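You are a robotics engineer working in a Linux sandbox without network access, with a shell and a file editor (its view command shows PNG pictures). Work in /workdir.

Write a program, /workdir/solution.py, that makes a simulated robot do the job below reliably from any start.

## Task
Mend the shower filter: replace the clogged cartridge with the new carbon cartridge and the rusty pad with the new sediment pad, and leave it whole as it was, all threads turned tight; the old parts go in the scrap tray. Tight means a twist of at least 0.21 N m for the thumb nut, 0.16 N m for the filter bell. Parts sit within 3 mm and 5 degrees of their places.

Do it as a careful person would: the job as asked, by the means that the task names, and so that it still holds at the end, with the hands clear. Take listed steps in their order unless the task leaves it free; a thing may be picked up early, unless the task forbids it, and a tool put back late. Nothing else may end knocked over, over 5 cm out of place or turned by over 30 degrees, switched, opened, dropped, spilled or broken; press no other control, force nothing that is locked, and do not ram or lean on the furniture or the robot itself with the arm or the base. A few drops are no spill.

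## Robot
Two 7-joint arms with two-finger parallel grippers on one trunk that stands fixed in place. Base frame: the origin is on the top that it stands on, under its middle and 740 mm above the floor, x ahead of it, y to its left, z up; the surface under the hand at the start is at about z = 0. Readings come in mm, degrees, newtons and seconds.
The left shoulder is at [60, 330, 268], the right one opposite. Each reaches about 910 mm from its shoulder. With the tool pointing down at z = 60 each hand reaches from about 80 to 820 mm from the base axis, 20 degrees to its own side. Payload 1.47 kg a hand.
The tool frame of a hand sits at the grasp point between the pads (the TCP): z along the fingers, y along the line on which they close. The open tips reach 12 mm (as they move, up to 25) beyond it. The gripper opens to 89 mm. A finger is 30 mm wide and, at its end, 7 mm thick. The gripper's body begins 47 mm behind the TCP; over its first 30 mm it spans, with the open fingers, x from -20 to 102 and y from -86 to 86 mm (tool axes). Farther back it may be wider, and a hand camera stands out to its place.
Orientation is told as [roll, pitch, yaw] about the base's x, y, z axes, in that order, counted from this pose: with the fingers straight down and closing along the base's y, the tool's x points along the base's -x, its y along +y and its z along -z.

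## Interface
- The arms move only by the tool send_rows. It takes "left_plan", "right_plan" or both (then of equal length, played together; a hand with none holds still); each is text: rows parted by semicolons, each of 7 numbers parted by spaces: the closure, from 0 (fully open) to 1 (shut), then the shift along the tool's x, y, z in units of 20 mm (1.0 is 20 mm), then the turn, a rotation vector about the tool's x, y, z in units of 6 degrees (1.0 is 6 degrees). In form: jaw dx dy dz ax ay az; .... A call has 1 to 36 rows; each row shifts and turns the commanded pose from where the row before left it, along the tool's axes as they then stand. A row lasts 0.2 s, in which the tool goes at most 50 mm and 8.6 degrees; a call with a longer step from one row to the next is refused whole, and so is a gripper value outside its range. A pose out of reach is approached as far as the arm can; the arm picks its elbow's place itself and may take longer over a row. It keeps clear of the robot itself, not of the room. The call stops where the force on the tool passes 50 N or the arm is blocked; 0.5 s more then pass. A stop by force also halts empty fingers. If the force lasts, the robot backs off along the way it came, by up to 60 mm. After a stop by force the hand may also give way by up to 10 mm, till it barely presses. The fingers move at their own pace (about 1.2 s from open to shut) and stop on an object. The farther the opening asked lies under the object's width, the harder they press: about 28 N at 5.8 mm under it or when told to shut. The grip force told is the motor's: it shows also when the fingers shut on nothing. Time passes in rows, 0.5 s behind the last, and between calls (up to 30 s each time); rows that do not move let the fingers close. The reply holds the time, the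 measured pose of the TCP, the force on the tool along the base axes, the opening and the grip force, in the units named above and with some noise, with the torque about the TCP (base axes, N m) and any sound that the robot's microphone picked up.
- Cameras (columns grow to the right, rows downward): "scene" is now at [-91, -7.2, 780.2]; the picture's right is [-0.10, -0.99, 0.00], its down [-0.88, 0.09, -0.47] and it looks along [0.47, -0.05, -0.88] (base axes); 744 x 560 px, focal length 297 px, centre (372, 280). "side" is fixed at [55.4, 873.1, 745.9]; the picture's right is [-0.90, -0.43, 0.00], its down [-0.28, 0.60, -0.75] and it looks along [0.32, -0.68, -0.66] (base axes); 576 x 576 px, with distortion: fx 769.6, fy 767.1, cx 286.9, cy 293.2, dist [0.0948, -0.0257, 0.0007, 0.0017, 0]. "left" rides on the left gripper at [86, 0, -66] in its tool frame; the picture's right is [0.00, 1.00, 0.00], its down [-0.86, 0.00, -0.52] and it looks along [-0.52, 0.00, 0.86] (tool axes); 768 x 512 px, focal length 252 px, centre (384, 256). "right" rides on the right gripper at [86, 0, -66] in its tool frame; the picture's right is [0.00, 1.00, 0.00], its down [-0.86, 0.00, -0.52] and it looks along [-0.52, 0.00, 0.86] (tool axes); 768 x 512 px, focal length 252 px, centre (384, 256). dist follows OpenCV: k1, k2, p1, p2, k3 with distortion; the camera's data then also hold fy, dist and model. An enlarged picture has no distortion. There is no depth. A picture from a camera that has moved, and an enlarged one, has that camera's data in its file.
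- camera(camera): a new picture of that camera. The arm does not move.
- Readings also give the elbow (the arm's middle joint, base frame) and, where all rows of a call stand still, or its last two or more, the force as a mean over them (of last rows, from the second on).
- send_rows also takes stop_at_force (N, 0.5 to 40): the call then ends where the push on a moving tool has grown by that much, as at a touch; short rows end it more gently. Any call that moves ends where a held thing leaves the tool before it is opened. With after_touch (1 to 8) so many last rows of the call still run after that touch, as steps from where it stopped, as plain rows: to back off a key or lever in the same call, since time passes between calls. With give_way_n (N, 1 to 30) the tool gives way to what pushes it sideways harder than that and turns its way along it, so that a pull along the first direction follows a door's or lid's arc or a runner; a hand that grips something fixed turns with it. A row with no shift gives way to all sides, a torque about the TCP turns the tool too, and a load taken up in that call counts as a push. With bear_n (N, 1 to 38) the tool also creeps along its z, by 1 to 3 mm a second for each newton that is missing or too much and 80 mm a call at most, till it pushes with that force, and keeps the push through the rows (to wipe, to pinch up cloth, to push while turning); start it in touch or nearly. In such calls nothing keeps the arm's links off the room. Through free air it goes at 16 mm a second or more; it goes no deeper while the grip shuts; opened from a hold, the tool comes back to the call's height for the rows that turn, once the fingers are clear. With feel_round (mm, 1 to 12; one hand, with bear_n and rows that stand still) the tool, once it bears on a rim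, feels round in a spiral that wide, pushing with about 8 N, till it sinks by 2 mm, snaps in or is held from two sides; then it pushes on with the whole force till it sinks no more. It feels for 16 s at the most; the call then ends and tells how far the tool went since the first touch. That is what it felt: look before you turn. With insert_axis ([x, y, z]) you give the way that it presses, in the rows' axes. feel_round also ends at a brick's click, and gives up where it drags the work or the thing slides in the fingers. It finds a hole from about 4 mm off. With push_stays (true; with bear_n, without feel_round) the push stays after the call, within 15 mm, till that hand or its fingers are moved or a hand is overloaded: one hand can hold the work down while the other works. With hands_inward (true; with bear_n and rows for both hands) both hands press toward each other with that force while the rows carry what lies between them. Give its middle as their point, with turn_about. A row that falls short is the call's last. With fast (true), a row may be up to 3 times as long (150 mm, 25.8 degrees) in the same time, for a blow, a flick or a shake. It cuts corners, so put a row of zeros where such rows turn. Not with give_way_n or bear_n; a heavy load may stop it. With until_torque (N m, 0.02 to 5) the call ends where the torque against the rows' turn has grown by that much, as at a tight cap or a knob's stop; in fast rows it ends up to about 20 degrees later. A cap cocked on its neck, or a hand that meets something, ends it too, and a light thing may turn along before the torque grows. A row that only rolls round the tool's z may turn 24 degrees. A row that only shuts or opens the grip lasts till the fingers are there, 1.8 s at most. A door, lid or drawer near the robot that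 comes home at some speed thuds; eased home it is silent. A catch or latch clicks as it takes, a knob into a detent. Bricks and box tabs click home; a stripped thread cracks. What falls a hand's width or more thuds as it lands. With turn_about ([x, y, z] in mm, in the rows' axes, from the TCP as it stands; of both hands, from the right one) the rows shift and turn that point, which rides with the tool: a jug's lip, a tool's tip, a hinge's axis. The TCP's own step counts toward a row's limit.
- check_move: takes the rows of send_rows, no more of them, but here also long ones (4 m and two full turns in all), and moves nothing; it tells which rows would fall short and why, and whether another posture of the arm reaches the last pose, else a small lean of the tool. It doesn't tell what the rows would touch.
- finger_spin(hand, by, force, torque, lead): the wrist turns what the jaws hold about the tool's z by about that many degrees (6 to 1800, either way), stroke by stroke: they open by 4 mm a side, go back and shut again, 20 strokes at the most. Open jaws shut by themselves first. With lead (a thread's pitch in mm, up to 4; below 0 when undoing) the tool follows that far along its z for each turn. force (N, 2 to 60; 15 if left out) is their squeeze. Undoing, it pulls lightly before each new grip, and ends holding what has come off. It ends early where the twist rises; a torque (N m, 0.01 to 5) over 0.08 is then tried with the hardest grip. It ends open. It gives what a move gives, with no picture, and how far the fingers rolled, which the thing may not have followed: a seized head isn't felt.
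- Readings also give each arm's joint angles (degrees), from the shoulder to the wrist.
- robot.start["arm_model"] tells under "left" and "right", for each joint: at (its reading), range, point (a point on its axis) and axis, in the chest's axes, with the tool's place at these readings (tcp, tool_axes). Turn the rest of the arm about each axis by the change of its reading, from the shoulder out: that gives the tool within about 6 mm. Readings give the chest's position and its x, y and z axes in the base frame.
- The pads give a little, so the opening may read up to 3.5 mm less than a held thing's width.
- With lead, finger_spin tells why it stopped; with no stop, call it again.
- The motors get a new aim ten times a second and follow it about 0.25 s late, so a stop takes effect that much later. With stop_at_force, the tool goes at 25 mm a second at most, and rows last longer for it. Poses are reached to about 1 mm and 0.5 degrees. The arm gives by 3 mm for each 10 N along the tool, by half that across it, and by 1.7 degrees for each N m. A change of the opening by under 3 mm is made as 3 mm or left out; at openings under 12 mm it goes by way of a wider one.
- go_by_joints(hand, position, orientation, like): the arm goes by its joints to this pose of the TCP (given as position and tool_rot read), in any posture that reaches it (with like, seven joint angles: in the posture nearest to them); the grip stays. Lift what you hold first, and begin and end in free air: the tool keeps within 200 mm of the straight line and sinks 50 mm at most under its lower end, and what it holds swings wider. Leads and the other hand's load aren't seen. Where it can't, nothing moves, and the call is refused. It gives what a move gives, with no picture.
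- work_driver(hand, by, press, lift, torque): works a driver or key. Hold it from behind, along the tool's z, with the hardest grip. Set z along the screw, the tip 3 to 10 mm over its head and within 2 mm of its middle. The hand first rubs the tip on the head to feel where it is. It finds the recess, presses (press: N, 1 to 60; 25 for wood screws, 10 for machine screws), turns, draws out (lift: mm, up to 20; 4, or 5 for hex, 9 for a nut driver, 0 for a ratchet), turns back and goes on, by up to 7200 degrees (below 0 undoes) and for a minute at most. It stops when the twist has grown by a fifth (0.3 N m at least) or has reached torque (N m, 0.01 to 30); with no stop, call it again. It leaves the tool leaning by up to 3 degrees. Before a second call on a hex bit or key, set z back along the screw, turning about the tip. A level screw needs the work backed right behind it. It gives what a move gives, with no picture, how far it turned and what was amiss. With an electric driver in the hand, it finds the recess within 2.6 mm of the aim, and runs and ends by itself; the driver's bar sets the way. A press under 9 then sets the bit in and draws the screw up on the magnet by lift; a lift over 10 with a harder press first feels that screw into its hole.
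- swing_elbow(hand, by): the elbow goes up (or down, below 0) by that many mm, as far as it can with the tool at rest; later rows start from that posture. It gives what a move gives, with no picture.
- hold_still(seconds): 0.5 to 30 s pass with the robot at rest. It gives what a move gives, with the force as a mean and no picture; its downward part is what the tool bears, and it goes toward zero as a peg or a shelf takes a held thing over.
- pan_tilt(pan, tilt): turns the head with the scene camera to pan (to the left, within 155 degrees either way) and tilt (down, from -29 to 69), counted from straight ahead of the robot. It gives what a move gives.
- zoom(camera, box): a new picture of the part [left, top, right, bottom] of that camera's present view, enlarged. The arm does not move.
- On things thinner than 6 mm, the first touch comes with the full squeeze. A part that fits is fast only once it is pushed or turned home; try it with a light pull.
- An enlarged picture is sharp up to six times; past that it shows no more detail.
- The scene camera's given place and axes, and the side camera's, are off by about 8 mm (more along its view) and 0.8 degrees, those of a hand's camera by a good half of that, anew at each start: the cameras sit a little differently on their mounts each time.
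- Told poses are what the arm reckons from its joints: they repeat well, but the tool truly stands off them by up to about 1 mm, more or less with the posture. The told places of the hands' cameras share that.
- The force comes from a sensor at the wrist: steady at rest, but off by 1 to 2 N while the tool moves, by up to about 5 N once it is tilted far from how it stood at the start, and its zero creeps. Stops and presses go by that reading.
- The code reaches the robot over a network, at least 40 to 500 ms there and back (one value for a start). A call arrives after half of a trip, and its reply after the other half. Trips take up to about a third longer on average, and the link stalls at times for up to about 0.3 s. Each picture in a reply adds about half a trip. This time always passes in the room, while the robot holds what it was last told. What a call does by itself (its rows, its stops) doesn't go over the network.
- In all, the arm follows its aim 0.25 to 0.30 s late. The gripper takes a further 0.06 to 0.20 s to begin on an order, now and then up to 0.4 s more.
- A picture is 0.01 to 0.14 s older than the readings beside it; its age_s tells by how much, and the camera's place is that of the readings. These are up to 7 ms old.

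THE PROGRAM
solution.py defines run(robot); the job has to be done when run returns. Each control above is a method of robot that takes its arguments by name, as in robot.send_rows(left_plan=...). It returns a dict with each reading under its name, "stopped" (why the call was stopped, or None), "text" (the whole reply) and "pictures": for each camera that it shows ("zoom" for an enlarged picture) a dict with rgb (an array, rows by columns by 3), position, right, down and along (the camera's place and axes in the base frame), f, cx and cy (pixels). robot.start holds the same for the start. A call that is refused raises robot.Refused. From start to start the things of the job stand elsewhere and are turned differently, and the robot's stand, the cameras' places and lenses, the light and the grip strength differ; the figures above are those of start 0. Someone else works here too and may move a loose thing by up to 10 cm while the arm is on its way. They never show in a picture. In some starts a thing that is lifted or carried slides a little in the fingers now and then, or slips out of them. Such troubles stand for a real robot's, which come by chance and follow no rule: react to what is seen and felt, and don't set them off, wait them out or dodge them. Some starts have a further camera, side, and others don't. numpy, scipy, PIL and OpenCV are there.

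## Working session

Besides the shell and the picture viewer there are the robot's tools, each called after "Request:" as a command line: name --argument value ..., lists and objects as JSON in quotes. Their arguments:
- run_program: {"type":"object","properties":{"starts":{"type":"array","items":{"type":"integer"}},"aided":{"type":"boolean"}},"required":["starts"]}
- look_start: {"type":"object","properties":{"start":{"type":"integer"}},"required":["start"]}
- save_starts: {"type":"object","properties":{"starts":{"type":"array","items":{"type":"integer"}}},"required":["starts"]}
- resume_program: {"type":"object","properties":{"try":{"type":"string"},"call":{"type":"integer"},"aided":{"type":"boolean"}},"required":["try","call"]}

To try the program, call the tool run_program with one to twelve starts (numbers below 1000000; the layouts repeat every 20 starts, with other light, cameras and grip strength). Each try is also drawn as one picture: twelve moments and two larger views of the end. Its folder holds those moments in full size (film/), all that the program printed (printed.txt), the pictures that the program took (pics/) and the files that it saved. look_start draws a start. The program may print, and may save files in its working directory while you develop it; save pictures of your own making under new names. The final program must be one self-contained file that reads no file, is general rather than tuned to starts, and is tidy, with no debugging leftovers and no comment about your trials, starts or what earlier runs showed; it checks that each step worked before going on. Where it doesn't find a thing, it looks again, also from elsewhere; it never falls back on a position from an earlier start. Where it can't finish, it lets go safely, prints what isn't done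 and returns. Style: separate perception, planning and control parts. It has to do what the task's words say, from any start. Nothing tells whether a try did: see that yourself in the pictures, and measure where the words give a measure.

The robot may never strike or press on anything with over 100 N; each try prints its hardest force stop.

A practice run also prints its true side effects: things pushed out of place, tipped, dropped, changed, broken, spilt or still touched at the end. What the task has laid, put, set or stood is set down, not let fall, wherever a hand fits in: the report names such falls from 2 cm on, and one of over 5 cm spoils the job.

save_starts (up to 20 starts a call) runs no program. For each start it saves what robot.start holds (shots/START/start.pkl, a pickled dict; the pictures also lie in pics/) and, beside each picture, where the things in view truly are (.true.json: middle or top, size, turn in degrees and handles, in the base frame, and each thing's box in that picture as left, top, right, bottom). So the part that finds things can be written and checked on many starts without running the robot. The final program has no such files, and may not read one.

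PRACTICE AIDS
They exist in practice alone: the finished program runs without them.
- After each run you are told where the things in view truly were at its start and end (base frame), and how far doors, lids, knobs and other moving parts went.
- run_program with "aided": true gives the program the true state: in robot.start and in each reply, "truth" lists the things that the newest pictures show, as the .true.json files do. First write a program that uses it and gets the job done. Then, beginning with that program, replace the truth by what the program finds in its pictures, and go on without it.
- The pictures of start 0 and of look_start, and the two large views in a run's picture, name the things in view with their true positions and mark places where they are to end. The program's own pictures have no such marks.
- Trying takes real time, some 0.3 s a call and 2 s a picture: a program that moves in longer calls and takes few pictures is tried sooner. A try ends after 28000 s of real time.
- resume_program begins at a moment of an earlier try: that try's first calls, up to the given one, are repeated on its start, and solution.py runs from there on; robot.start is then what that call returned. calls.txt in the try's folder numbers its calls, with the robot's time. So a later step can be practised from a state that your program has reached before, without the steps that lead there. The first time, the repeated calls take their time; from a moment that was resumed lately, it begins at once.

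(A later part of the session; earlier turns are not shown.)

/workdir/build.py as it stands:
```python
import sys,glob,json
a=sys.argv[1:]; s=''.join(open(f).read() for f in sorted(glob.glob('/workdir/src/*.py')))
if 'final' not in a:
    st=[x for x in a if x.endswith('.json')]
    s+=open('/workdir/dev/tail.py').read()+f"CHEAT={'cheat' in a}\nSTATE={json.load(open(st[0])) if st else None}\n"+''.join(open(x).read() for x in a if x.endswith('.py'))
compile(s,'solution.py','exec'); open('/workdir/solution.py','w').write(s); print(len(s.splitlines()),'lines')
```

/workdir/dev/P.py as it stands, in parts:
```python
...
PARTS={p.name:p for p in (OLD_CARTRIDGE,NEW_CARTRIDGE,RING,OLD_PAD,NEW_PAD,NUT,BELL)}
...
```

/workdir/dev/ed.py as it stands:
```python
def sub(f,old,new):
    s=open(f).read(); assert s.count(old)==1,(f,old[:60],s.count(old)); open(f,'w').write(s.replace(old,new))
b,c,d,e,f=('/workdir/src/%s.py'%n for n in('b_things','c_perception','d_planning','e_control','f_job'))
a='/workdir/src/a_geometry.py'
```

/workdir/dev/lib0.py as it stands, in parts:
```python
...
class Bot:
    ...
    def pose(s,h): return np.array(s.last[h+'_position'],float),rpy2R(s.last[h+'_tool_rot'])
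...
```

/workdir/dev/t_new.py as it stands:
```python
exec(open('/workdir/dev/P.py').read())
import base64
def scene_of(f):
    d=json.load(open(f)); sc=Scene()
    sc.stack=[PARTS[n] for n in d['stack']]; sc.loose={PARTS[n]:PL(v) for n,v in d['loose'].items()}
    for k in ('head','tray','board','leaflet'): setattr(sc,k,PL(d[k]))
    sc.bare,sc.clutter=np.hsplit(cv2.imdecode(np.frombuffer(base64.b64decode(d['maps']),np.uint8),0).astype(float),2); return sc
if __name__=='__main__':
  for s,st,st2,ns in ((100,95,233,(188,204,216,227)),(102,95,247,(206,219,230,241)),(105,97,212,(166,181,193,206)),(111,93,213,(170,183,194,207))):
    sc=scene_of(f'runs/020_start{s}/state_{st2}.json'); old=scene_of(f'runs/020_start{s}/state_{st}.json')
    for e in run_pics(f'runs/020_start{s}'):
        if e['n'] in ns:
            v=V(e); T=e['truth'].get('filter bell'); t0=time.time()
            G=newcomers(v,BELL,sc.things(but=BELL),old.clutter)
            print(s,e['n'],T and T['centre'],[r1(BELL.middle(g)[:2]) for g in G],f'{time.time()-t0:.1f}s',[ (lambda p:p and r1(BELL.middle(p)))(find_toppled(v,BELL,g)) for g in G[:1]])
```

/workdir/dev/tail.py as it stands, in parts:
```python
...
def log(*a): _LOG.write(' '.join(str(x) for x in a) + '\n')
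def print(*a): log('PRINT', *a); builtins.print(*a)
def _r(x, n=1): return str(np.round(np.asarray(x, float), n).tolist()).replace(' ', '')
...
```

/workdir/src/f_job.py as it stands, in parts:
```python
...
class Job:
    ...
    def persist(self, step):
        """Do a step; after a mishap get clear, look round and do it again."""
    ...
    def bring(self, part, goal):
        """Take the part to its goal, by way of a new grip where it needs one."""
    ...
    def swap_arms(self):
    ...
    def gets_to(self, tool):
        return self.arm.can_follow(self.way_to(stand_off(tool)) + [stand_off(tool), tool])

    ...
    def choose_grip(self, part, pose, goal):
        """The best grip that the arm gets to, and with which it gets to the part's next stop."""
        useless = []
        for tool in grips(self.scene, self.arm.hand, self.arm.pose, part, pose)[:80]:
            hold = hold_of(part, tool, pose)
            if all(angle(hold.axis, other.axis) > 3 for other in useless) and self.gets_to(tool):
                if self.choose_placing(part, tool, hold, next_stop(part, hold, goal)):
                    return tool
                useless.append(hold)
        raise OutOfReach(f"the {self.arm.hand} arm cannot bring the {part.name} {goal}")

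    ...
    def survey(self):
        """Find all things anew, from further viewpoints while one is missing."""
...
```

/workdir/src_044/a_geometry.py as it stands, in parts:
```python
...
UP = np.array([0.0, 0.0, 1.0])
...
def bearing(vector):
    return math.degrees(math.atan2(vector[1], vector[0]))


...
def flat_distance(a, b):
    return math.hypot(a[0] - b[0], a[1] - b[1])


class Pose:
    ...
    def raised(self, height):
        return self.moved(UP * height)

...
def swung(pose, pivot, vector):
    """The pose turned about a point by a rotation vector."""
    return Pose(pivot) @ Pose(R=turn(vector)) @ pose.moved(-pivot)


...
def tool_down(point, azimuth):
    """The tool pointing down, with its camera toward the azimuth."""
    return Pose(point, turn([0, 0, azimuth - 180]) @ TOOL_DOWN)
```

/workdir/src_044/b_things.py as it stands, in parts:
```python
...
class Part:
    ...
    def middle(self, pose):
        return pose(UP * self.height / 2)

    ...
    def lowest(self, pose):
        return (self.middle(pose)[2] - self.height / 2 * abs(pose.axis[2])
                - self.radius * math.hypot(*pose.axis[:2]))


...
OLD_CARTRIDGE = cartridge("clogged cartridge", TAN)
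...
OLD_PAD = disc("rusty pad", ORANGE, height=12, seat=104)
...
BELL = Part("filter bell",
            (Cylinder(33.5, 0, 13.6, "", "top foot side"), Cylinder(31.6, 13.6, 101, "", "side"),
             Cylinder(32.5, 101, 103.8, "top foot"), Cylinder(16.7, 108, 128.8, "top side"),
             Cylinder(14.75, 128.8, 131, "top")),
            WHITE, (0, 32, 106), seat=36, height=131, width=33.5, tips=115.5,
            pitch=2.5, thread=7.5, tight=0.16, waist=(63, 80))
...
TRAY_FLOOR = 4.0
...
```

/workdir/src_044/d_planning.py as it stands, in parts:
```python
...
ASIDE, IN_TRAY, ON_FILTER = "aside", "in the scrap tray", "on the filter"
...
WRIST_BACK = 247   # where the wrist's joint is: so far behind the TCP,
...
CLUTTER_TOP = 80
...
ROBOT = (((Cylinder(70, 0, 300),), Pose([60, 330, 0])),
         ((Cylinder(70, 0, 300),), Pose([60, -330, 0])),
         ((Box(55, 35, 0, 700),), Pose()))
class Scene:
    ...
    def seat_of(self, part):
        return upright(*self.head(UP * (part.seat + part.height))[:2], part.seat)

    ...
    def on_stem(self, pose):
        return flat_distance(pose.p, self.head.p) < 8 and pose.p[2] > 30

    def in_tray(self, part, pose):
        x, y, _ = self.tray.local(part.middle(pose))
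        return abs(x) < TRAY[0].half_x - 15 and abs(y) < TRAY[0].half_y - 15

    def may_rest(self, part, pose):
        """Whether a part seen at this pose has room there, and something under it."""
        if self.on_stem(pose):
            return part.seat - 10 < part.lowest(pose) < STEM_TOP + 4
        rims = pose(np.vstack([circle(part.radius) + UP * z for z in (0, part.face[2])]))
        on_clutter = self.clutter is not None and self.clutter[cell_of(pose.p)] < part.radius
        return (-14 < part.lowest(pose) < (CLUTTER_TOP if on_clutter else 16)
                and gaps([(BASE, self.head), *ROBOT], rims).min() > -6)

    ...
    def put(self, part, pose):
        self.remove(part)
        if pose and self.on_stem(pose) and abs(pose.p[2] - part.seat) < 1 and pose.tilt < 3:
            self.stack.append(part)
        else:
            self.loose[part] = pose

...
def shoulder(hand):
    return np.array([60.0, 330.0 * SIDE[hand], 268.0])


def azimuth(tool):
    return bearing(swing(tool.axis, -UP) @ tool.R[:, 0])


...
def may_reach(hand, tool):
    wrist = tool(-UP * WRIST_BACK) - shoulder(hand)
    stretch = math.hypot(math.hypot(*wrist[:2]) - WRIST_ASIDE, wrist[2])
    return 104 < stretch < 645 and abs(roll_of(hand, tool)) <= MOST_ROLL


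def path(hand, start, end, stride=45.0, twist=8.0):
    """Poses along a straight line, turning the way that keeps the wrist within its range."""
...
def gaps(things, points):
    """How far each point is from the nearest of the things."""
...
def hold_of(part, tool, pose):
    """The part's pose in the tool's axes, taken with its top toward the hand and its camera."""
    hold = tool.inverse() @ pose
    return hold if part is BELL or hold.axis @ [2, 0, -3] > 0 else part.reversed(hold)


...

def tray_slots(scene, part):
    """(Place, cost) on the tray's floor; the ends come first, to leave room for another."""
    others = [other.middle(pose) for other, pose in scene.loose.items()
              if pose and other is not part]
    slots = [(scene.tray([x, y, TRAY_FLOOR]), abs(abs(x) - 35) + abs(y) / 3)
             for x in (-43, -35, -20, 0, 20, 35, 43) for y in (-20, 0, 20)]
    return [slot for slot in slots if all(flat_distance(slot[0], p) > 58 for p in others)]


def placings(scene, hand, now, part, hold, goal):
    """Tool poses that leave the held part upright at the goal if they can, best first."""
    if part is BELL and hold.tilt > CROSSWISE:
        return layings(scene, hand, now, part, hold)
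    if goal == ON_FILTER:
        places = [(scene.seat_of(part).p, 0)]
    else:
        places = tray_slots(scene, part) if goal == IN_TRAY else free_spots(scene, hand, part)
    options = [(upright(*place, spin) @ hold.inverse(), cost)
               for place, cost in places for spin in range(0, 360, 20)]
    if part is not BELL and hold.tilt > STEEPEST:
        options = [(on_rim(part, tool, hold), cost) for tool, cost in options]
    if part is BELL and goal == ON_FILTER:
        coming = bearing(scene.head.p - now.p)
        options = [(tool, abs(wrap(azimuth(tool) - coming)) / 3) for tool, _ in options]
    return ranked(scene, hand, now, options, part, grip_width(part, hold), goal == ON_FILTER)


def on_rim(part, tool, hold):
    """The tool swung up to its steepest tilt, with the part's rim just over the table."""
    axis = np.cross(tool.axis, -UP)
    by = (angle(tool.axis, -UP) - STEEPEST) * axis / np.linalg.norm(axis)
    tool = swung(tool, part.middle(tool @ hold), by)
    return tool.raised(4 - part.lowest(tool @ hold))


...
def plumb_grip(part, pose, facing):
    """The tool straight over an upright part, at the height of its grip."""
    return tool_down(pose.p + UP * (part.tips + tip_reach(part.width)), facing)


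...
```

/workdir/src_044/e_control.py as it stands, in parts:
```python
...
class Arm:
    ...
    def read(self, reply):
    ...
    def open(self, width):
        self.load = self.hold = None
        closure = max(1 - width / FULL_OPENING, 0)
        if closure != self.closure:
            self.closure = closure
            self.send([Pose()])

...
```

Request:
run_program --starts '[224,227,228]' --aided true

```text
start 224: the program ran to its end; ended at 965 s after 666 calls; force stops 0; side effects: none; picture: runs/045_start224/film.png
truly, at the start (base frame, mm): filter head middle [145.0, -22.0, 64.0], turned -72.0 degrees; new carbon cartridge middle [250.0, 227.0, 26.0], turned -108.0 degrees; mineral ring middle [145.0, -22.0, 96.0], turned -72.0 degrees; new sediment pad middle [174.0, 147.0, 14.0], turned -97.0 degrees; thumb nut middle [145.0, -22.0, 123.0], turned -72.0 degrees; filter bell middle [145.0, -22.0, 102.0], turned -72.0 degrees; clogged cartridge middle [145.0, -22.0, 67.0], turned -72.0 degrees; rusty pad middle [145.0, -22.0, 110.0], turned -72.0 degrees; scrap top [201.0, -207.0, 4.0], turned -92.0 degrees; folded blue t-shirt middle [367.0, -425.0, 31.0], turned -89.0 degrees; folded blue t-shirt middle [377.0, -420.0, 10.0], turned -91.0 degrees; yellow t-shirt middle [370.0, -96.0, 28.0], its own corners (two of the hem, then the upper outer ends) [[307.0, -78.0, 2.0], [336.0, -165.0, 2.0], [366.0, -192.0, 1.0], [326.0, -14.0, 1.0]], the middle of its top edge [470.0, -117.0, 2.0], 20% lying open; scrap tray middle [201.0, -207.0, 15.0], turned -92.0 degrees; shower filter leaflet middle [405.0, 340.0, 133.0], turned -94.0 degrees; iron heat dial middle [720.0, -125.0, 218.0], turned to 0.0 degrees (shut 0.0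, open 270.0); spares board middle [194.0, 185.0, 4.0], turned -86.0 degrees
truly, at the end (base frame, mm): filter head middle [148.0, -24.0, 64.0], turned -69.0 degrees; new carbon cartridge middle [148.0, -24.0, 67.0], turned -67.0 degrees; mineral ring middle [147.0, -24.0, 96.0], turned -91.0 degrees; new sediment pad middle [147.0, -23.0, 110.0], turned -128.0 degrees; thumb nut middle [148.0, -24.0, 123.0], turned 93.0 degrees; filter bell middle [148.0, -24.0, 102.0], turned -19.0 degrees; clogged cartridge middle [202.0, -241.0, 25.0], turned -51.0 degrees; rusty pad middle [206.0, -170.0, 10.0], turned -51.0 degrees; scrap top [201.0, -207.0, 4.0], turned -92.0 degrees; yellow t-shirt middle [370.0, -96.0, 28.0], its own corners (two of the hem, then the upper outer ends) [[307.0, -78.0, 2.0], [336.0, -165.0, 2.0], [366.0, -192.0, 1.0], [326.0, -14.0, 1.0]], the middle of its top edge [470.0, -117.0, 2.0], 20% lying open; spares board middle [194.0, 185.0, 4.0], turned -86.0 degrees; scrap tray middle [201.0, -207.0, 15.0], turned -92.0 degrees
truly, parts that move: iron heat dial turns from 0 (shut) to 270 (open) degrees: 0 at the start, 0 to 0 on the way, 0 at the end
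The thumb nut is turned tight with 0.35 N m.
The filter bell is turned tight with 0.26 N m.
The filter is mended and the old parts are in the scrap tray.

start 227: the program ran to its end; ended at 773 s after 497 calls; force stops 0; side effects: none; picture: runs/045_start227/film.png
truly, at the start (base frame, mm): filter head middle [107.0, -114.0, 64.0], turned -107.0 degrees; new carbon cartridge middle [136.0, 194.0, 26.0], turned 69.0 degrees; mineral ring middle [107.0, -114.0, 96.0], turned -107.0 degrees; new sediment pad middle [154.0, 110.0, 14.0], turned -123.0 degrees; thumb nut middle [107.0, -114.0, 123.0], turned -107.0 degrees; filter bell middle [107.0, -114.0, 102.0], turned -107.0 degrees; clogged cartridge middle [107.0, -114.0, 67.0], turned -107.0 degrees; rusty pad middle [107.0, -114.0, 110.0], turned -107.0 degrees; scrap top [187.0, -307.0, 4.0], turned -95.0 degrees; iron heat dial middle [720.0, -225.0, 218.0], turned to 0.0 degrees (shut 0.0, open 270.0); iron middle [720.0, -240.0, 215.0], turned 90.0 degrees; yellow t-shirt middle [370.0, -196.0, 28.0], its own corners (two of the hem, then the upper outer ends) [[307.0, -178.0, 2.0], [336.0, -265.0, 2.0], [366.0, -292.0, 1.0], [326.0, -114.0, 1.0]], the middle of its top edge [470.0, -217.0, 2.0], 20% lying open; ironing board middle [720.0, -550.0, -301.0], turned 90.0 degrees; creased napkin middle [718.0, -648.0, 140.0], its own corners [[874.0, -808.0, 140.0], [868.0, -505.0, 141.0], [581.0, -499.0, 141.0], [587.0, -802.0, 140.0]], 100% lying open; folded blue t-shirt middle [367.0, -525.0, 31.0], turned -89.0 degrees; shower filter leaflet middle [393.0, 263.0, 133.0], turned -82.0 degrees
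truly, at the end (base frame, mm): filter head middle [107.0, -113.0, 64.0], turned -107.0 degrees; new carbon cartridge middle [136.0, 194.0, 26.0], turned 69.0 degrees; mineral ring middle [390.0, -41.0, 8.0], turned -110.0 degrees; new sediment pad middle [154.0, 110.0, 14.0], turned -123.0 degrees; thumb nut middle [220.0, -151.0, 7.0], turned 93.0 degrees; filter bell middle [240.0, 9.0, 66.0], turned -157.0 degrees; clogged cartridge middle [107.0, -113.0, 67.0], turned -107.0 degrees; rusty pad middle [188.0, -287.0, 10.0], turned -19.0 degrees; scrap top [187.0, -307.0, 4.0], turned -95.0 degrees; spares board middle [197.0, 140.0, 4.0], turned -91.0 degrees; folded blue t-shirt middle [367.0, -525.0, 31.0], turned -89.0 degrees; shower filter leaflet middle [393.0, 263.0, 133.0], turned -82.0 degrees; yellow t-shirt middle [370.0, -196.0, 28.0], its own corners (two of the hem, then the upper outer ends) [[307.0, -178.0, 2.0], [336.0, -265.0, 2.0], [366.0, -292.0, 1.0], [326.0, -114.0, 1.0]], the middle of its top edge [470.0, -217.0, 2.0], 20% lying open
truly, parts that move: iron heat dial turns from 0 (shut) to 270 (open) degrees: 0 at the start, 0 to 0 on the way, 0 at the end
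Trouble: the left arm cannot bring the clogged cartridge in the scrap tray.
Trouble: the right arm cannot bring the clogged cartridge in the scrap tray.
Trouble: the left arm cannot bring the clogged cartridge in the scrap tray.
Trouble: the right arm cannot bring the clogged cartridge in the scrap tray.
Trouble: the left arm cannot bring the clogged cartridge in the scrap tray.
Trouble: the right arm cannot bring the clogged cartridge in the scrap tray.
Trouble: the left arm cannot bring the clogged cartridge in the scrap tray.
Giving up: the left arm cannot bring the clogged cartridge in the scrap tray.
Not done: the clogged cartridge is to go in the scrap tray.
Not done: the new carbon cartridge is to go on the filter.
Not done: the mineral ring is to go on the filter.
Not done: the new sediment pad is to go on the filter.
Not done: the thumb nut is to go on the filter.
Not done: the filter bell is to go on the filter.

start 228: the program ran to its end; ended at 1214 s after 648 calls; force stops 0; side effects: none; picture: runs/045_start228/film.png
truly, at the start (base frame, mm): filter head middle [180.0, -46.0, 64.0], turned -126.0 degrees; new carbon cartridge middle [332.0, 227.0, 21.0], turned 13.0 degrees; mineral ring middle [180.0, -46.0, 96.0], turned -126.0 degrees; new sediment pad middle [293.0, 54.0, 14.0], turned 173.0 degrees; thumb nut middle [180.0, -46.0, 123.0], turned -126.0 degrees; filter bell middle [180.0, -46.0, 102.0], turned -126.0 degrees; clogged cartridge middle [180.0, -46.0, 67.0], turned -126.0 degrees; rusty pad middle [180.0, -46.0, 110.0], turned -126.0 degrees; scrap top [297.0, -234.0, 4.0], turned -83.0 degrees; yellow t-shirt middle [470.0, -146.0, 28.0], its own corners (two of the hem, then the upper outer ends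) [[407.0, -128.0, 2.0], [436.0, -215.0, 2.0], [466.0, -242.0, 1.0], [426.0, -64.0, 1.0]], the middle of its top edge [570.0, -167.0, 2.0], 20% lying open; scrap tray middle [297.0, -234.0, 15.0], turned -83.0 degrees; shower filter leaflet middle [514.0, 275.0, 133.0], turned -91.0 degrees; folded blue t-shirt middle [467.0, -475.0, 31.0], turned -89.0 degrees; spares board middle [267.0, 133.0, 4.0], turned -82.0 degrees; folded blue t-shirt middle [477.0, -470.0, 10.0], turned -91.0 degrees; iron heat dial middle [820.0, -175.0, 218.0], turned to 0.0 degrees (shut 0.0, open 270.0)
truly, at the end (base frame, mm): filter head middle [181.0, -47.0, 64.0], turned -124.0 degrees; new carbon cartridge middle [180.0, -47.0, 67.0], turned -28.0 degrees; mineral ring middle [181.0, -47.0, 96.0], turned -127.0 degrees; new sediment pad middle [181.0, -47.0, 110.0], turned 150.0 degrees; thumb nut middle [181.0, -47.0, 123.0], turned -110.0 degrees; filter bell middle [181.0, -47.0, 102.0], turned -57.0 degrees; clogged cartridge middle [294.0, -201.0, 25.0], turned -125.0 degrees; rusty pad middle [300.0, -270.0, 10.0], turned -161.0 degrees; scrap top [297.0, -234.0, 4.0], turned -83.0 degrees; spares board middle [267.0, 133.0, 4.0], turned -82.0 degrees
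truly, parts that move: iron heat dial turns from 0 (shut) to 270 (open) degrees: 0 at the start, 0 to 0 on the way, 0 at the end
The thumb nut is turned tight with 0.36 N m.
The filter bell is turned tight with 0.26 N m.
The filter is mended and the old parts are in the scrap tray.
```

```bash
cd /workdir; sed -n '/==== rusty pad/,/==== mineral/p' runs/045_start227/log.txt | grep "check\|release/open\|TRAY" | sed 's/[a-z_/]*reaches//' | cut -c1-150 | head -30; echo ...; sed -n '/==== clogged/,$p' runs/045_start227/log.txt | grep "check\|PRINT\|====" | sed 's/[a-z_/]*reaches//' | cut -c1-150 | head -30; ls runs/045_start227/state*
```

```text
237 check  row 2, 3, 4 (row 2: the arm would meet the other arm; short by 120.0 mm and 31.0 degrees; no clear posture rea
238 check  row 5 (row 5: the arm would meet the robot's body; short by 20.0 mm and 0.0 degrees; no clear posture reaches 
239 check  row 2, 3, 4, 5 (row 2: the arm would meet the other arm; short by 22.0 mm and 8.0 degrees; no clear posture re
240 check  row 2, 3 (row 2: the arm would meet the other arm; short by 52.0 mm and 21.0 degrees; another posture of the a
241 check  row 2, 3, 4 (row 2: the arm would meet the other arm; short by 128.0 mm and 32.0 degrees; no clear posture rea
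248 check  row 3, 4 (row 3: the arm would meet the other arm; short by 79.0 mm and 0.0 degrees; no clear posture reaches 
249 check  row 2, 3, 4 (row 2: the arm would meet the other arm; short by 202.0 mm and 17.0 degrees; no clear posture rea
250 check  row 2, 3, 4 (row 2: the arm would meet the other arm; short by 208.0 mm and 0.0 degrees; no clear posture reac
251 check  row 2, 3, 4 (row 2: the arm would meet the other arm; short by 104.0 mm and 0.0 degrees; another posture of th
252 check  row 4 (row 4: the arm would meet the robot's body; short by 11.0 mm and 0.0 degrees; no clear posture reaches 
253 check  row 2, 3, 4 (row 2: the arm would meet the other arm; short by 211.0 mm and 17.0 degrees; no clear posture rea
254 check  row 2, 3, 4 (row 2: the arm would meet the other arm; short by 218.0 mm and 0.0 degrees; no clear posture reac
255 check  row 2, 3, 4 (row 2: the arm would meet the other arm; short by 94.0 mm and 0.0 degrees; another posture of the
256 check  row 3, 4, 5 (row 3: the arm would meet the other arm; short by 44.0 mm and 13.0 degrees; no clear posture reac
257 check  row 3, 4, 5 (row 3: the arm would meet the other arm; short by 109.0 mm and 28.0 degrees; no clear posture rea
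258 check  row 2, 3, 4 (row 2: the arm would meet the other arm; short by 198.0 mm and 35.0 degrees; no clear posture rea
259 check  row 2, 3, 4 (row 2: the arm would meet the other arm; short by 159.0 mm and 33.0 degrees; no clear posture rea
260 check  row 3, 4, 5 (row 3: the arm would meet the other arm; short by 75.0 mm and 28.0 degrees; another posture of th
261 check  row 2, 3, 4 (row 2: the arm would meet the other arm; short by 29.0 mm and 6.0 degrees; no clear posture reach
262 check  row 2, 3, 4 (row 2: the arm would meet the other arm; short by 155.0 mm and 27.0 degrees; no clear posture rea
263 check  row 3, 4, 5 (row 3: the arm would meet the other arm; short by 80.0 mm and 38.0 degrees; no clear posture reac
264 check  row 2, 3, 4 (row 2: the arm would meet the other arm; short by 196.0 mm and 17.0 degrees; no clear posture rea
265 check  row 2, 3, 4 (row 2: the arm would meet the other arm; short by 156.0 mm and 16.0 degrees; no clear posture rea
266 check  row 2, 3, 4, 5 (row 2: the arm would meet the other arm; short by 72.0 mm and 21.0 degrees; no clear posture r
267 check  row 2, 3, 4 (row 2: the arm would meet the other arm; short by 116.0 mm and 12.0 degrees; no clear posture rea
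268 check  row 2, 3, 4 (row 2: the arm would meet the other arm; short by 161.0 mm and 14.0 degrees; no clear posture rea
269 check  row 2, 3, 4 (row 2: the arm would meet the other arm; short by 193.0 mm and 0.0 degrees; no clear posture reac
270 check  row 2, 3, 4 (row 2: the arm would meet the other arm; short by 147.0 mm and 0.0 degrees; no clear posture reac
271 check  row 3, 4, 5, 6 (row 3: the arm would meet the other arm; short by 11.0 mm and 6.0 degrees; another posture of 
277 check  row 4 (row 4: the arm would meet the robot's body; short by 18.0 mm and 0.0 degrees; no clear posture reaches 
...
==== clogged cartridge -> in the scrap tray (call 348)
350 check  row 2, 3, 4 (row 2: the arm would meet the other arm; short by 31.0 mm and 2.0 degrees; no clear posture reach
351 check  row 2, 3, 4 (row 2: the arm would meet the other arm; short by 39.0 mm and 1.0 degrees; no clear posture reach
PRINT Trouble: the left arm cannot bring the clogged cartridge in the scrap tray.
==== clogged cartridge -> in the scrap tray (call 402)
PRINT Trouble: the right arm cannot bring the clogged cartridge in the scrap tray.
==== clogged cartridge -> in the scrap tray (call 421)
423 check  row 3, 4, 5 (row 3: the arm would meet the other arm; short by 111.0 mm and 20.0 degrees; no clear posture rea
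424 check  row 3, 4, 5 (row 3: the arm would meet the other arm; short by 68.0 mm and 16.0 degrees; no clear posture reac
PRINT Trouble: the left arm cannot bring the clogged cartridge in the scrap tray.
==== clogged cartridge -> in the scrap tray (call 441)
PRINT Trouble: the right arm cannot bring the clogged cartridge in the scrap tray.
==== clogged cartridge -> in the scrap tray (call 456)
458 check  row 3, 4, 5 (row 3: the arm would meet the other arm; short by 109.0 mm and 20.0 degrees; no clear posture rea
459 check  row 3, 4, 5 (row 3: the arm would meet the other arm; short by 69.0 mm and 16.0 degrees; no clear posture reac
PRINT Trouble: the left arm cannot bring the clogged cartridge in the scrap tray.
==== clogged cartridge -> in the scrap tray (call 476)
PRINT Trouble: the right arm cannot bring the clogged cartridge in the scrap tray.
==== clogged cartridge -> in the scrap tray (call 494)
496 check  row 3, 4, 5 (row 3: the arm would meet the other arm; short by 46.0 mm and 9.0 degrees; no clear posture reach
497 check  row 3, 4, 5 (row 3: the arm would meet the other arm; short by 68.0 mm and 16.0 degrees; no clear posture reac
PRINT Trouble: the left arm cannot bring the clogged cartridge in the scrap tray.
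PRINT Giving up: the left arm cannot bring the clogged cartridge in the scrap tray.
PRINT Not done: the clogged cartridge is to go in the scrap tray.
PRINT Not done: the new carbon cartridge is to go on the filter.
PRINT Not done: the mineral ring is to go on the filter.
PRINT Not done: the new sediment pad is to go on the filter.
PRINT Not done: the thumb nut is to go on the filter.
PRINT Not done: the filter bell is to go on the filter.
runs/045_start227/state_133.json
runs/045_start227/state_235.json
runs/045_start227/state_317.json
runs/045_start227/state_348.json
runs/045_start227/state_402.json
runs/045_start227/state_421.json
runs/045_start227/state_441.json
runs/045_start227/state_456.json
runs/045_start227/state_476.json
runs/045_start227/state_49.json
runs/045_start227/state_494.json
```

```bash
cd /workdir && for d in 018_start127 031_start167 038_start187; do echo $d; cat runs/$d/printed.txt; grep "====\|release/open\|release/.*open" runs/$d/log.txt | cut -c1-90 | sed -n 5,12p; done
```

```text
018_start127
Trouble: the left arm cannot reach a place in the scrap tray.
Trouble: the right arm cannot reach its place.
Trouble: the new sediment pad caught on its way down.
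The filter is mended and the old parts are in the scrap tray.
==== rusty pad -> in the scrap tray (call 201)
243 set_down/release/open t=344.6 l p=[191.6,-266.2,28.7] r=[0.0,0.0,89.9] F=[0.1,0.2,0.0]
==== mineral ring -> aside (call 246)
270 set_down/release/open t=380.9 l p=[259.9,9.5,25.4] r=[0.1,0.3,110.3] F=[0.2,0.6,-0.1] 
==== clogged cartridge -> in the scrap tray (call 273)
347 recover/swap_arms/set_down/release/open t=424.3 l p=[210.8,-159.6,43.6] r=[0.0,0.0,150
==== clogged cartridge -> in the scrap tray (call 415)
==== clogged cartridge -> in the scrap tray (call 435)
031_start167
Trouble: the mineral ring left the fingers.
Trouble: the arm fell short.
The filter is mended and the old parts are in the scrap tray.
==== rusty pad -> in the scrap tray (call 210)
265 deliver/release/open t=463.0 l p=[192.1,-263.5,29.1] r=[0.0,-0.2,95.2] F=[0.3,-0.6,-0.
==== mineral ring -> aside (call 269)
==== mineral ring -> aside (call 306)
==== clogged cartridge -> in the scrap tray (call 306)
408 deliver/release/open t=620.4 l p=[205.7,-327.8,48.5] r=[0.0,0.0,-165.2] F=[0.1,-1.0,0.
==== new carbon cartridge -> on the filter (call 412)
==== new carbon cartridge -> on the filter (call 487)
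038_start187
Trouble: the arm fell short.
The filter is mended and the old parts are in the scrap tray.
==== rusty pad -> in the scrap tray (call 216)
275 deliver/release/open t=347.6 l p=[191.2,-264.4,28.8] r=[0.1,0.4,94.9] F=[0.1,0.1,0.5] 
==== mineral ring -> aside (call 279)
302 deliver/release/open t=384.3 l p=[410.9,-38.8,25.5] r=[-0.1,0.1,-149.8] F=[0.0,-0.1,0.
==== clogged cartridge -> in the scrap tray (call 306)
383 deliver/release/open t=433.6 l p=[206.0,-329.6,48.1] r=[0.1,-0.1,-174.6] F=[0.3,-0.2,0
==== new carbon cartridge -> on the filter (call 387)
==== new carbon cartridge -> on the filter (call 471)
```

```bash
cd /workdir && cat > dev/x_reach.py <<'EOF'
def main(job, spy):
    sc = job.scene; part = OLD_CARTRIDGE
    hold = hold_of(part, plumb_grip(part, sc.seat_of(part), 0), sc.seat_of(part))
    for hand in ('left', 'right'):
        if job.arm.hand != hand: job.swap_arms()
        arm = job.arm
        for x, y in ((-43, 0), (-20, 20), (20, 20), (43, 20), (43, -20)):
            place = sc.tray([x, y, TRAY_FLOOR]); out = []
            for lean in (0, -15, 15, -28, 28):
                row = ''
                for az in range(0, 360, 45):
                    tool = swung(tool_down(place + UP * 43, az), place, lean * tool_down(place, az).R[:, 1])
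                    row += '.' if not may_reach(hand, tool) else '#' if job.gets_to(tool) else 'x'
                out.append(f'{lean}:{row}')
            log('REACH', hand, _r(place[:2], 0), *out)
EOF
python build.py runs/045_start227/state_348.json dev/x_reach.py
```

```text
1968 lines
```

Request:
resume_program --try "045_start227" --call 348 --aided true

```text
start 227: the program ran to its end; ended at 634 s after 178 calls; force stops 0; side effects: none; picture: runs/046_start227/film.png
truly, at the start (base frame, mm): filter head middle [107.0, -114.0, 64.0], turned -107.0 degrees; new carbon cartridge middle [136.0, 194.0, 26.0], turned 69.0 degrees; mineral ring middle [107.0, -114.0, 96.0], turned -107.0 degrees; new sediment pad middle [154.0, 110.0, 14.0], turned -123.0 degrees; thumb nut middle [107.0, -114.0, 123.0], turned -107.0 degrees; filter bell middle [107.0, -114.0, 102.0], turned -107.0 degrees; clogged cartridge middle [107.0, -114.0, 67.0], turned -107.0 degrees; rusty pad middle [107.0, -114.0, 110.0], turned -107.0 degrees; scrap top [187.0, -307.0, 4.0], turned -95.0 degrees; iron heat dial middle [720.0, -225.0, 218.0], turned to 0.0 degrees (shut 0.0, open 270.0); iron middle [720.0, -240.0, 215.0], turned 90.0 degrees; yellow t-shirt middle [370.0, -196.0, 28.0], its own corners (two of the hem, then the upper outer ends) [[307.0, -178.0, 2.0], [336.0, -265.0, 2.0], [366.0, -292.0, 1.0], [326.0, -114.0, 1.0]], the middle of its top edge [470.0, -217.0, 2.0], 20% lying open; ironing board middle [720.0, -550.0, -301.0], turned 90.0 degrees; creased napkin middle [718.0, -648.0, 140.0], its own corners [[874.0, -808.0, 140.0], [868.0, -505.0, 141.0], [581.0, -499.0, 141.0], [587.0, -802.0, 140.0]], 100% lying open; folded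 blue t-shirt middle [367.0, -525.0, 31.0], turned -89.0 degrees; shower filter leaflet middle [393.0, 263.0, 133.0], turned -82.0 degrees
truly, at the end (base frame, mm): filter head middle [107.0, -113.0, 64.0], turned -107.0 degrees; new carbon cartridge middle [136.0, 194.0, 26.0], turned 69.0 degrees; mineral ring middle [390.0, -41.0, 8.0], turned -110.0 degrees; new sediment pad middle [154.0, 110.0, 14.0], turned -123.0 degrees; thumb nut middle [220.0, -151.0, 7.0], turned 93.0 degrees; filter bell middle [240.0, 9.0, 66.0], turned -157.0 degrees; clogged cartridge middle [107.0, -113.0, 67.0], turned -107.0 degrees; rusty pad middle [188.0, -287.0, 10.0], turned -19.0 degrees; scrap top [187.0, -307.0, 4.0], turned -95.0 degrees; yellow t-shirt middle [370.0, -196.0, 28.0], its own corners (two of the hem, then the upper outer ends) [[307.0, -178.0, 2.0], [336.0, -265.0, 2.0], [366.0, -292.0, 1.0], [326.0, -114.0, 1.0]], the middle of its top edge [470.0, -217.0, 2.0], 20% lying open
truly, parts that move: iron heat dial turns from 0 (shut) to 270 (open) degrees: 0 at the start, 0 to 0 on the way, 0 at the end
```

```bash
cd /workdir; grep REACH runs/046_start227/log.txt; grep check runs/046_start227/log.txt | grep -o "the arm would [a-z' ]*\|row [0-9]*: [a-z ]*" | sed 's/row [0-9]*: //' | sort | uniq -c
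```

```text
REACH left [184.0,-350.0] 0:xx..xxxx -15:x#..x... 15:x...x#xx -28:.#..x... 28:x....#xx
REACH left [166.0,-325.0] 0:xx..xxxx -15:#x..xx.. 15:xx..xxxx -28:##..x... 28:x...xxxx
REACH left [170.0,-285.0] 0:xx..xxxx -15:##..xxxx 15:xx..xxxx -28:##..xx.. 28:xx..###x
REACH left [172.0,-262.0] 0:##..xxxx -15:##..xxxx 15:xx..#x#x -28:##..xx.x 28:xx..###x
REACH left [212.0,-266.0] 0:##..xx## -15:##..xx## 15:xx..#### -28:##..xx.. 28:xx..###x
REACH right [184.0,-350.0] 0:........ -15:##.....# 15:.....x.. -28:##....x# 28:..x..#..
REACH right [166.0,-325.0] 0:........ -15:#....... 15:........ -28:##.....x 28:...x....
REACH right [170.0,-285.0] 0:........ -15:##...... 15:........ -28:##x....x 28:...x..x.
REACH right [172.0,-262.0] 0:........ -15:###..... 15:......#. -28:###....x 28:...x..#.
REACH right [212.0,-266.0] 0:........ -15:###....# 15:...#..#. -28:###....# 28:...#..#.
      1 joint 
      2 the arm is stretched
     79 the arm would meet the other arm
     16 the arm would meet the robot
```

```bash
cd /workdir && cat > /tmp/e6.py <<'EOF'
exec(open('/workdir/dev/ed.py').read())
sub(d,"""        options = [(on_rim(part, tool, hold), cost) for tool, cost in options]
""","""        options = [(on_rim(part, tool, hold), cost) for tool, cost in options]
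    elif goal == IN_TRAY:
        options = [(leaned(part, tool, hold, by), cost + 3 * by)
                   for tool, cost in options for by in (0, 12, 22)]
        options = [(tool, cost + crowding(tool)) for tool, cost in options]
""")
sub(d,"""def on_rim(part, tool, hold):""",'''def crowding(tool):
    """By how much the wrist comes too near to the robot's trunk or one of its shoulders."""
    return max(110 - gaps(ROBOT, tool([-UP * WRIST_BACK]))[0], 0)


def leaned(part, tool, hold, degrees):
    """The tool leaned toward its camera's side, with the part's rim as low as its foot was."""
    lower = swung(tool, part.middle(tool @ hold), -degrees * tool.R[:, 1])
    return lower.raised(part.lowest(tool @ hold) - part.lowest(lower @ hold))


def on_rim(part, tool, hold):''')
sub(f,'''        """The best grip that the arm gets to, and with which it gets to the part's next stop."""
        useless = []
''','''        """The best grip that the arm gets to, and with which it gets to the part's next stop.

        Off the stem it is enough to get aside, from where there are more grips and another arm.
        """
        useless = []
        if goal == IN_TRAY and self.scene.on_stem(pose):
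            goal = ASIDE
''')
EOF
python /tmp/e6.py; cat > dev/t_tray.py <<'EOF'
__name__='x'
exec(open('/workdir/dev/t_new.py').read())
import re
seen=set()
for d in sorted(glob.glob('runs/0[34]*_start*'),reverse=True):
    lay=int(d.split('start')[1])%20
    if lay in seen or not os.path.exists(d+'/log.txt'): continue
    st=dict(re.findall(r'==== (.*?) -> in the scrap tray \(call (\d+)\)',open(d+'/log.txt').read())[::-1])
    if len(st)<2: continue
    seen.add(lay); out=[]
    for name,n in st.items():
        sc=scene_of(f'{d}/state_{n}.json'); p=PARTS[name]
        if p not in sc.stack: continue
        g=plumb_grip(p,sc.seat_of(p),bearing(sc.head.p-shoulder('left'))); h=hold_of(p,g,sc.seat_of(p)); t0=time.process_time()
        T=placings(sc,'left',g,p,h,IN_TRAY)
        out.append(f"{name[-4:]} n={len(T)} {time.process_time()-t0:.1f}s "+' '.join(f"{np.round(t.p[:2]).astype(int).tolist()}a{azimuth(t):.0f}/t{t.tilt:.0f}" for t in T[:2])+f" lean40={sum(t.tilt>5 for t in T[:40])}")
    print(lay,' | '.join(out))
EOF
python dev/t_tray.py; for s in 224 228; do echo $s; awk '{print $1,$2,$4}' runs/044_start$s/calls.txt | grep camera | tr '\n' ';'; echo; done
```

```text
8 idge n=80 0.3s [294, -199]a-72/t0 [294, -199]a-92/t0 lean40=28 |  pad n=186 1.0s [300, -268]a-72/t0 [292, -199]a-72/t0 lean40=0
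7 idge n=14 0.1s [184, -350]a-104/t0 [209, -342]a16/t12 lean40=12 |  pad n=184 0.7s [190, -272]a-84/t0 [190, -272]a-104/t0 lean40=11
4 idge n=96 0.3s [202, -242]a-96/t0 [202, -242]a-76/t0 lean40=21 |  pad n=193 0.9s [205, -171]a-96/t0 [205, -171]a-76/t0 lean40=0
12 idge n=61 0.3s [189, -172]a-94/t0 [189, -172]a-114/t0 lean40=33 |  pad n=198 0.8s [189, -172]a-95/t0 [189, -172]a-75/t0 lean40=0
5 idge n=104 0.3s [278, -122]a-74/t0 [278, -122]a-94/t0 lean40=22 |  pad n=196 0.9s [281, -191]a-74/t0 [277, -122]a-74/t0 lean40=0
2 idge n=48 0.2s [233, -203]a-92/t0 [233, -203]a-72/t0 lean40=34 |  pad n=192 0.8s [232, -203]a-92/t0 [232, -133]a-92/t0 lean40=0
11 idge n=74 0.2s [296, 42]a-92/t0 [296, 42]a-72/t0 lean40=29 |  pad n=198 0.8s [295, -27]a-92/t0 [294, 43]a-92/t0 lean40=0
10 idge n=93 0.3s [241, -225]a-93/t0 [241, -225]a-73/t0 lean40=21 |  pad n=186 0.8s [241, -224]a-93/t0 [236, -154]a-93/t0 lean40=0
9 idge n=153 0.4s [297, -39]a-90/t0 [297, -39]a-110/t0 lean40=7 |  pad n=193 0.8s [280, -114]a-90/t0 [295, -45]a-90/t0 lean40=0
6 idge n=82 0.3s [271, -160]a-82/t0 [271, -160]a-62/t0 lean40=28 |  pad n=202 0.8s [290, -226]a-82/t0 [270, -159]a-82/t0 lean40=0
3 idge n=111 0.3s [286, -61]a-79/t0 [286, -61]a-99/t0 lean40=22 |  pad n=193 0.8s [285, -130]a-79/t0 [285, -60]a-79/t0 lean40=0
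1 idge n=113 0.3s [277, 36]a-90/t0 [277, 36]a-70/t0 lean40=20 |  pad n=190 0.9s [275, -34]a-90/t0 [278, 36]a-90/t0 lean40=0
0 idge n=69 0.2s [285, -111]a-85/t0 [285, -111]a-105/t0 lean40=31 |  pad n=196 0.8s [284, -179]a-85/t0 [284, -109]a-85/t0 lean40=0
19 idge n=68 0.3s [186, -203]a-90/t0 [186, -203]a-70/t0 lean40=28 |  pad n=199 0.8s [186, -133]a-90/t0 [186, -203]a-90/t0 lean40=0
18 idge n=80 0.3s [292, -54]a-107/t0 [292, -54]a-87/t0 lean40=25 |  pad n=182 1.0s [273, -121]a-107/t0 [294, -54]a-107/t0 lean40=0
17 idge n=97 0.3s [239, -217]a-90/t0 [239, -217]a-110/t0 lean40=22 |  pad n=187 0.8s [245, -145]a-70/t0 [239, -215]a-70/t0 lean40=0
16 idge n=109 0.3s [280, -54]a-96/t0 [280, -54]a-76/t0 lean40=21 |  pad n=189 0.8s [279, -123]a-96/t0 [280, -53]a-96/t0 lean40=0
15 idge n=51 0.2s [286, -228]a-91/t0 [286, -228]a-71/t0 lean40=33 |  pad n=186 0.8s [286, -228]a-91/t0 [280, -159]a-91/t0 lean40=0
14 idge n=94 0.3s [301, -61]a-94/t0 [301, -61]a-74/t0 lean40=25 |  pad n=187 0.9s [298, -130]a-94/t0 [301, -60]a-94/t0 lean40=0
13 idge n=69 0.2s [198, -91]a-95/t0 [198, -91]a-115/t0 lean40=31 |  pad n=199 0.8s [180, -157]a-95/t0 [180, -157]a-115/t0 lean40=0
224
11 18.4 camera;47 52.1 camera;124 161.2 camera;724 1039.1 camera;
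228
11 22.5 camera;58 88.7 camera;136 230.6 camera;262 462.8 camera;392 699.7 camera;1021 1879.6 camera;
```

```bash
cd /workdir && cat > /tmp/e7.py <<'EOF'
exec(open('/workdir/dev/ed.py').read())
s=open(d).read(); i=s.index('def tray_slots'); j=s.index('def placings')
open(d,'w').write(s[:i]+'''def tray_slots(scene, part):
    """(Place, cost) in the tray: first its ends, to leave room, and last on top of another part."""
    others = [(other, other.middle(pose), pose) for other, pose in scene.loose.items()
              if pose and other is not part]
    slots = [(scene.tray([x, y, TRAY_FLOOR]), abs(abs(x) - 35) + abs(y) / 3)
             for x in (-43, -35, -20, 0, 20, 35, 43) for y in (-20, 0, 20)]
    piles = [(middle + UP * other.height / 2, 150) for other, middle, pose in others
             if other is OLD_PAD and pose.tilt < 3 and scene.in_tray(other, pose)]
    return piles + [slot for slot in slots
                    if all(flat_distance(slot[0], middle) > 58 for _, middle, _ in others)]


'''+s[j:])
sub(d,"(CLUTTER_TOP if on_clutter else 16)","(CLUTTER_TOP if on_clutter else 20)")
EOF
python /tmp/e7.py; for s in 224 228; do echo $s; awk '$1>=104 && $1<=175 {printf "%s:%s:%s ", $1,$2,substr($4,1,2)}' runs/044_start$s/calls.txt; echo; ls runs/044_start$s/pics/*.png | sed 's/.*\///; s/.png//' | awk -F_ '$1>=100 && $1<=270' | tr '\n' ' '; echo; done; ls runs/045_start22[48]/state* | head -30 | tr '\n' ' '
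```

```text
224
104:126.7:se 105:128.0:se 106:129.3:se 107:132.3:se 108:133.3:se 109:133.4:zo 110:135.3:se 111:138.8:se 112:139.6:se 113:141.3:se 114:142.9:se 115:147.2:se 116:148.5:se 117:150.3:se 118:150.4:ch 119:157.1:se 120:158.1:se 121:159.2:se 122:160.2:se 123:161.1:se 124:161.2:ca 125:161.3:zo 126:161.8:zo 127:162.3:zo 128:162.8:zo 129:165.5:zo 130:167.9:ch 131:168.1:ch 132:169.5:se 133:172.2:se 134:173.2:se 135:173.3:zo 136:173.8:ch 137:174.0:ch 138:175.1:se 139:176.1:se 140:177.1:se 141:179.6:se 142:180.6:se 143:181.7:se 144:182.7:se 145:184.4:se 146:185.3:se 147:186.6:se 148:186.7:ch 149:186.8:ch 150:188.0:se 151:189.7:se 152:190.7:se 153:190.8:zo 154:192.3:se 155:193.8:se 156:198.4:se 157:200.1:se 158:201.2:se 159:202.2:se 160:203.3:se 161:204.3:se 162:204.4:zo 163:206.3:se 164:209.9:se 165:210.8:se 166:212.4:se 167:217.5:se 168:217.6:ch 169:219.9:se 170:220.9:se 171:222.4:se 172:223.4:se 173:224.5:se 174:225.5:se 175:225.6:zo 
102_zoom 116_zoom 129_zoom 147_left 148_zoom 149_zoom 150_zoom 151_zoom 152_zoom 159_zoom 179_zoom 189_zoom 204_zoom 212_zoom 220_zoom 234_zoom 246_zoom 255_zoom 267_zoom 
228
104:165.1:se 105:166.7:se 106:168.5:se 107:172.3:se 108:174.4:se 109:177.9:se 110:179.3:se 111:180.9:se 112:182.3:se 113:182.8:zo 114:185.0:se 115:186.8:se 116:190.7:se 117:191.9:se 118:193.8:se 119:195.5:se 120:199.0:se 121:200.5:se 122:201.0:zo 123:203.4:se 124:207.3:se 125:208.5:se 126:210.7:se 127:212.4:se 128:214.2:se 129:216.2:se 130:216.8:ch 131:224.3:se 132:225.7:se 133:227.3:se 134:228.8:se 135:230.0:se 136:230.6:ca 137:231.4:zo 138:232.6:zo 139:233.7:zo 140:234.7:zo 141:238.3:ch 142:238.9:ch 143:240.8:se 144:243.9:se 145:245.3:se 146:246.7:se 147:248.2:se 148:248.7:zo 149:249.9:ch 150:250.6:ch 151:252.1:se 152:253.5:se 153:255.0:se 154:258.1:se 155:259.6:se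 156:261.5:se 157:262.7:se 158:264.5:se 159:265.0:ch 160:265.5:ch 161:267.1:se 162:269.2:se 163:270.7:se 164:271.3:zo 165:273.4:se 166:274.9:se 167:276.5:se 168:278.4:se 169:283.7:se 170:285.9:se 171:287.4:se 172:288.8:se 173:289.3:zo 174:291.7:se 175:295.6:se 
101_zoom 115_zoom 127_zoom 139_zoom 149_zoom 166_left 167_zoom 168_zoom 169_zoom 170_zoom 179_zoom 197_zoom 207_zoom 218_zoom 231_zoom 242_zoom 254_zoom 265_zoom 
runs/045_start224/state_128.json runs/045_start224/state_245.json runs/045_start224/state_273.json runs/045_start224/state_302.json runs/045_start224/state_327.json runs/045_start224/state_365.json runs/045_start224/state_399.json runs/045_start224/state_431.json runs/045_start224/state_53.json runs/045_start224/state_580.json runs/045_start228/state_135.json runs/045_start228/state_242.json runs/045_start228/state_268.json runs/045_start228/state_295.json runs/045_start228/state_319.json runs/045_start228/state_349.json runs/045_start228/state_382.json runs/045_start228/state_417.json runs/045_start228/state_53.json runs/045_start228/state_545.json 
```

```bash
cd /workdir && cat > dev/x_slip.py <<'EOF'
def main(job, spy):
    sc = job.scene; sc.last_slip = sc.seat_of(BELL); sc.put(BELL, None); job.TRIES = 2
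    job.survey()
    with contextlib.suppress(Mishap): job.persist(lambda: job.bring(BELL, ASIDE))
EOF
python build.py runs/045_start224/state_53.json dev/x_slip.py; cat > /tmp/m.py <<'EOF'
import sys,cv2,numpy as np
d=sys.argv[1]; ims=[cv2.putText(cv2.resize(cv2.imread(f'{d}/pics/{n}_zoom.png'),(384,256)),n,(4,20),0,.7,(0,0,255),2) for n in sys.argv[2:]]
while len(ims)%3: ims.append(0*ims[0])
cv2.imwrite('/workdir/v/a.png',np.vstack([np.hstack(ims[k:k+3]) for k in range(0,len(ims),3)]))
EOF
python /tmp/m.py runs/044_start224 129 150 151 159 179 189 204 212 220
```

```text
1980 lines
```

Request:
resume_program --try "044_start224" --call 123 --aided true

```text
start 224: the program ran to its end; ended at 332 s after 131 calls; force stops 0; side effects: none; picture: runs/047_start224/film.png
truly, at the start (base frame, mm): filter head middle [145.0, -22.0, 64.0], turned -72.0 degrees; new carbon cartridge middle [250.0, 227.0, 26.0], turned -108.0 degrees; mineral ring middle [145.0, -22.0, 96.0], turned -72.0 degrees; new sediment pad middle [174.0, 147.0, 14.0], turned -97.0 degrees; thumb nut middle [145.0, -22.0, 123.0], turned -72.0 degrees; filter bell middle [145.0, -22.0, 102.0], turned -72.0 degrees; clogged cartridge middle [145.0, -22.0, 67.0], turned -72.0 degrees; rusty pad middle [145.0, -22.0, 110.0], turned -72.0 degrees; scrap top [201.0, -207.0, 4.0], turned -92.0 degrees; folded blue t-shirt middle [367.0, -425.0, 31.0], turned -89.0 degrees; folded blue t-shirt middle [377.0, -420.0, 10.0], turned -91.0 degrees; yellow t-shirt middle [370.0, -96.0, 28.0], its own corners (two of the hem, then the upper outer ends) [[307.0, -78.0, 2.0], [336.0, -165.0, 2.0], [366.0, -192.0, 1.0], [326.0, -14.0, 1.0]], the middle of its top edge [470.0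, -117.0, 2.0], 20% lying open; scrap tray middle [201.0, -207.0, 15.0], turned -92.0 degrees; shower filter leaflet middle [405.0, 340.0, 133.0], turned -94.0 degrees; iron heat dial middle [720.0, -125.0, 218.0], turned to 0.0 degrees (shut 0.0, open 270.0); spares board middle [194.0, 185.0, 4.0], turned -86.0 degrees
truly, at the end (base frame, mm): filter head middle [158.0, -19.0, 64.0], turned -70.0 degrees; new carbon cartridge middle [250.0, 227.0, 26.0], turned -108.0 degrees; mineral ring middle [158.0, -19.0, 96.0], turned -70.0 degrees; new sediment pad middle [174.0, 147.0, 14.0], turned -97.0 degrees; thumb nut middle [158.0, -19.0, 123.0], turned -70.0 degrees; filter bell middle [250.0, 50.0, 66.0], turned -115.0 degrees; clogged cartridge middle [158.0, -19.0, 67.0], turned -70.0 degrees; rusty pad middle [158.0, -19.0, 110.0], turned -70.0 degrees; scrap top [201.0, -207.0, 4.0], turned -92.0 degrees; spares board middle [194.0, 185.0, 4.0], turned -86.0 degrees; yellow t-shirt middle [370.0, -96.0, 28.0], its own corners (two of the hem, then the upper outer ends) [[307.0, -78.0, 2.0], [336.0, -165.0, 2.0], [366.0, -192.0, 1.0], [326.0, -14.0, 1.0]], the middle of its top edge [470.0, -117.0, 2.0], 20% lying open; scrap tray middle [201.0, -207.0, 15.0], turned -92.0 degrees; shower filter leaflet middle [405.0, 340.0, 133.0], turned -94.0 degrees
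truly, parts that move: iron heat dial turns from 0 (shut) to 270 (open) degrees: 0 at the start, 0 to 0 on the way, 0 at the end
```

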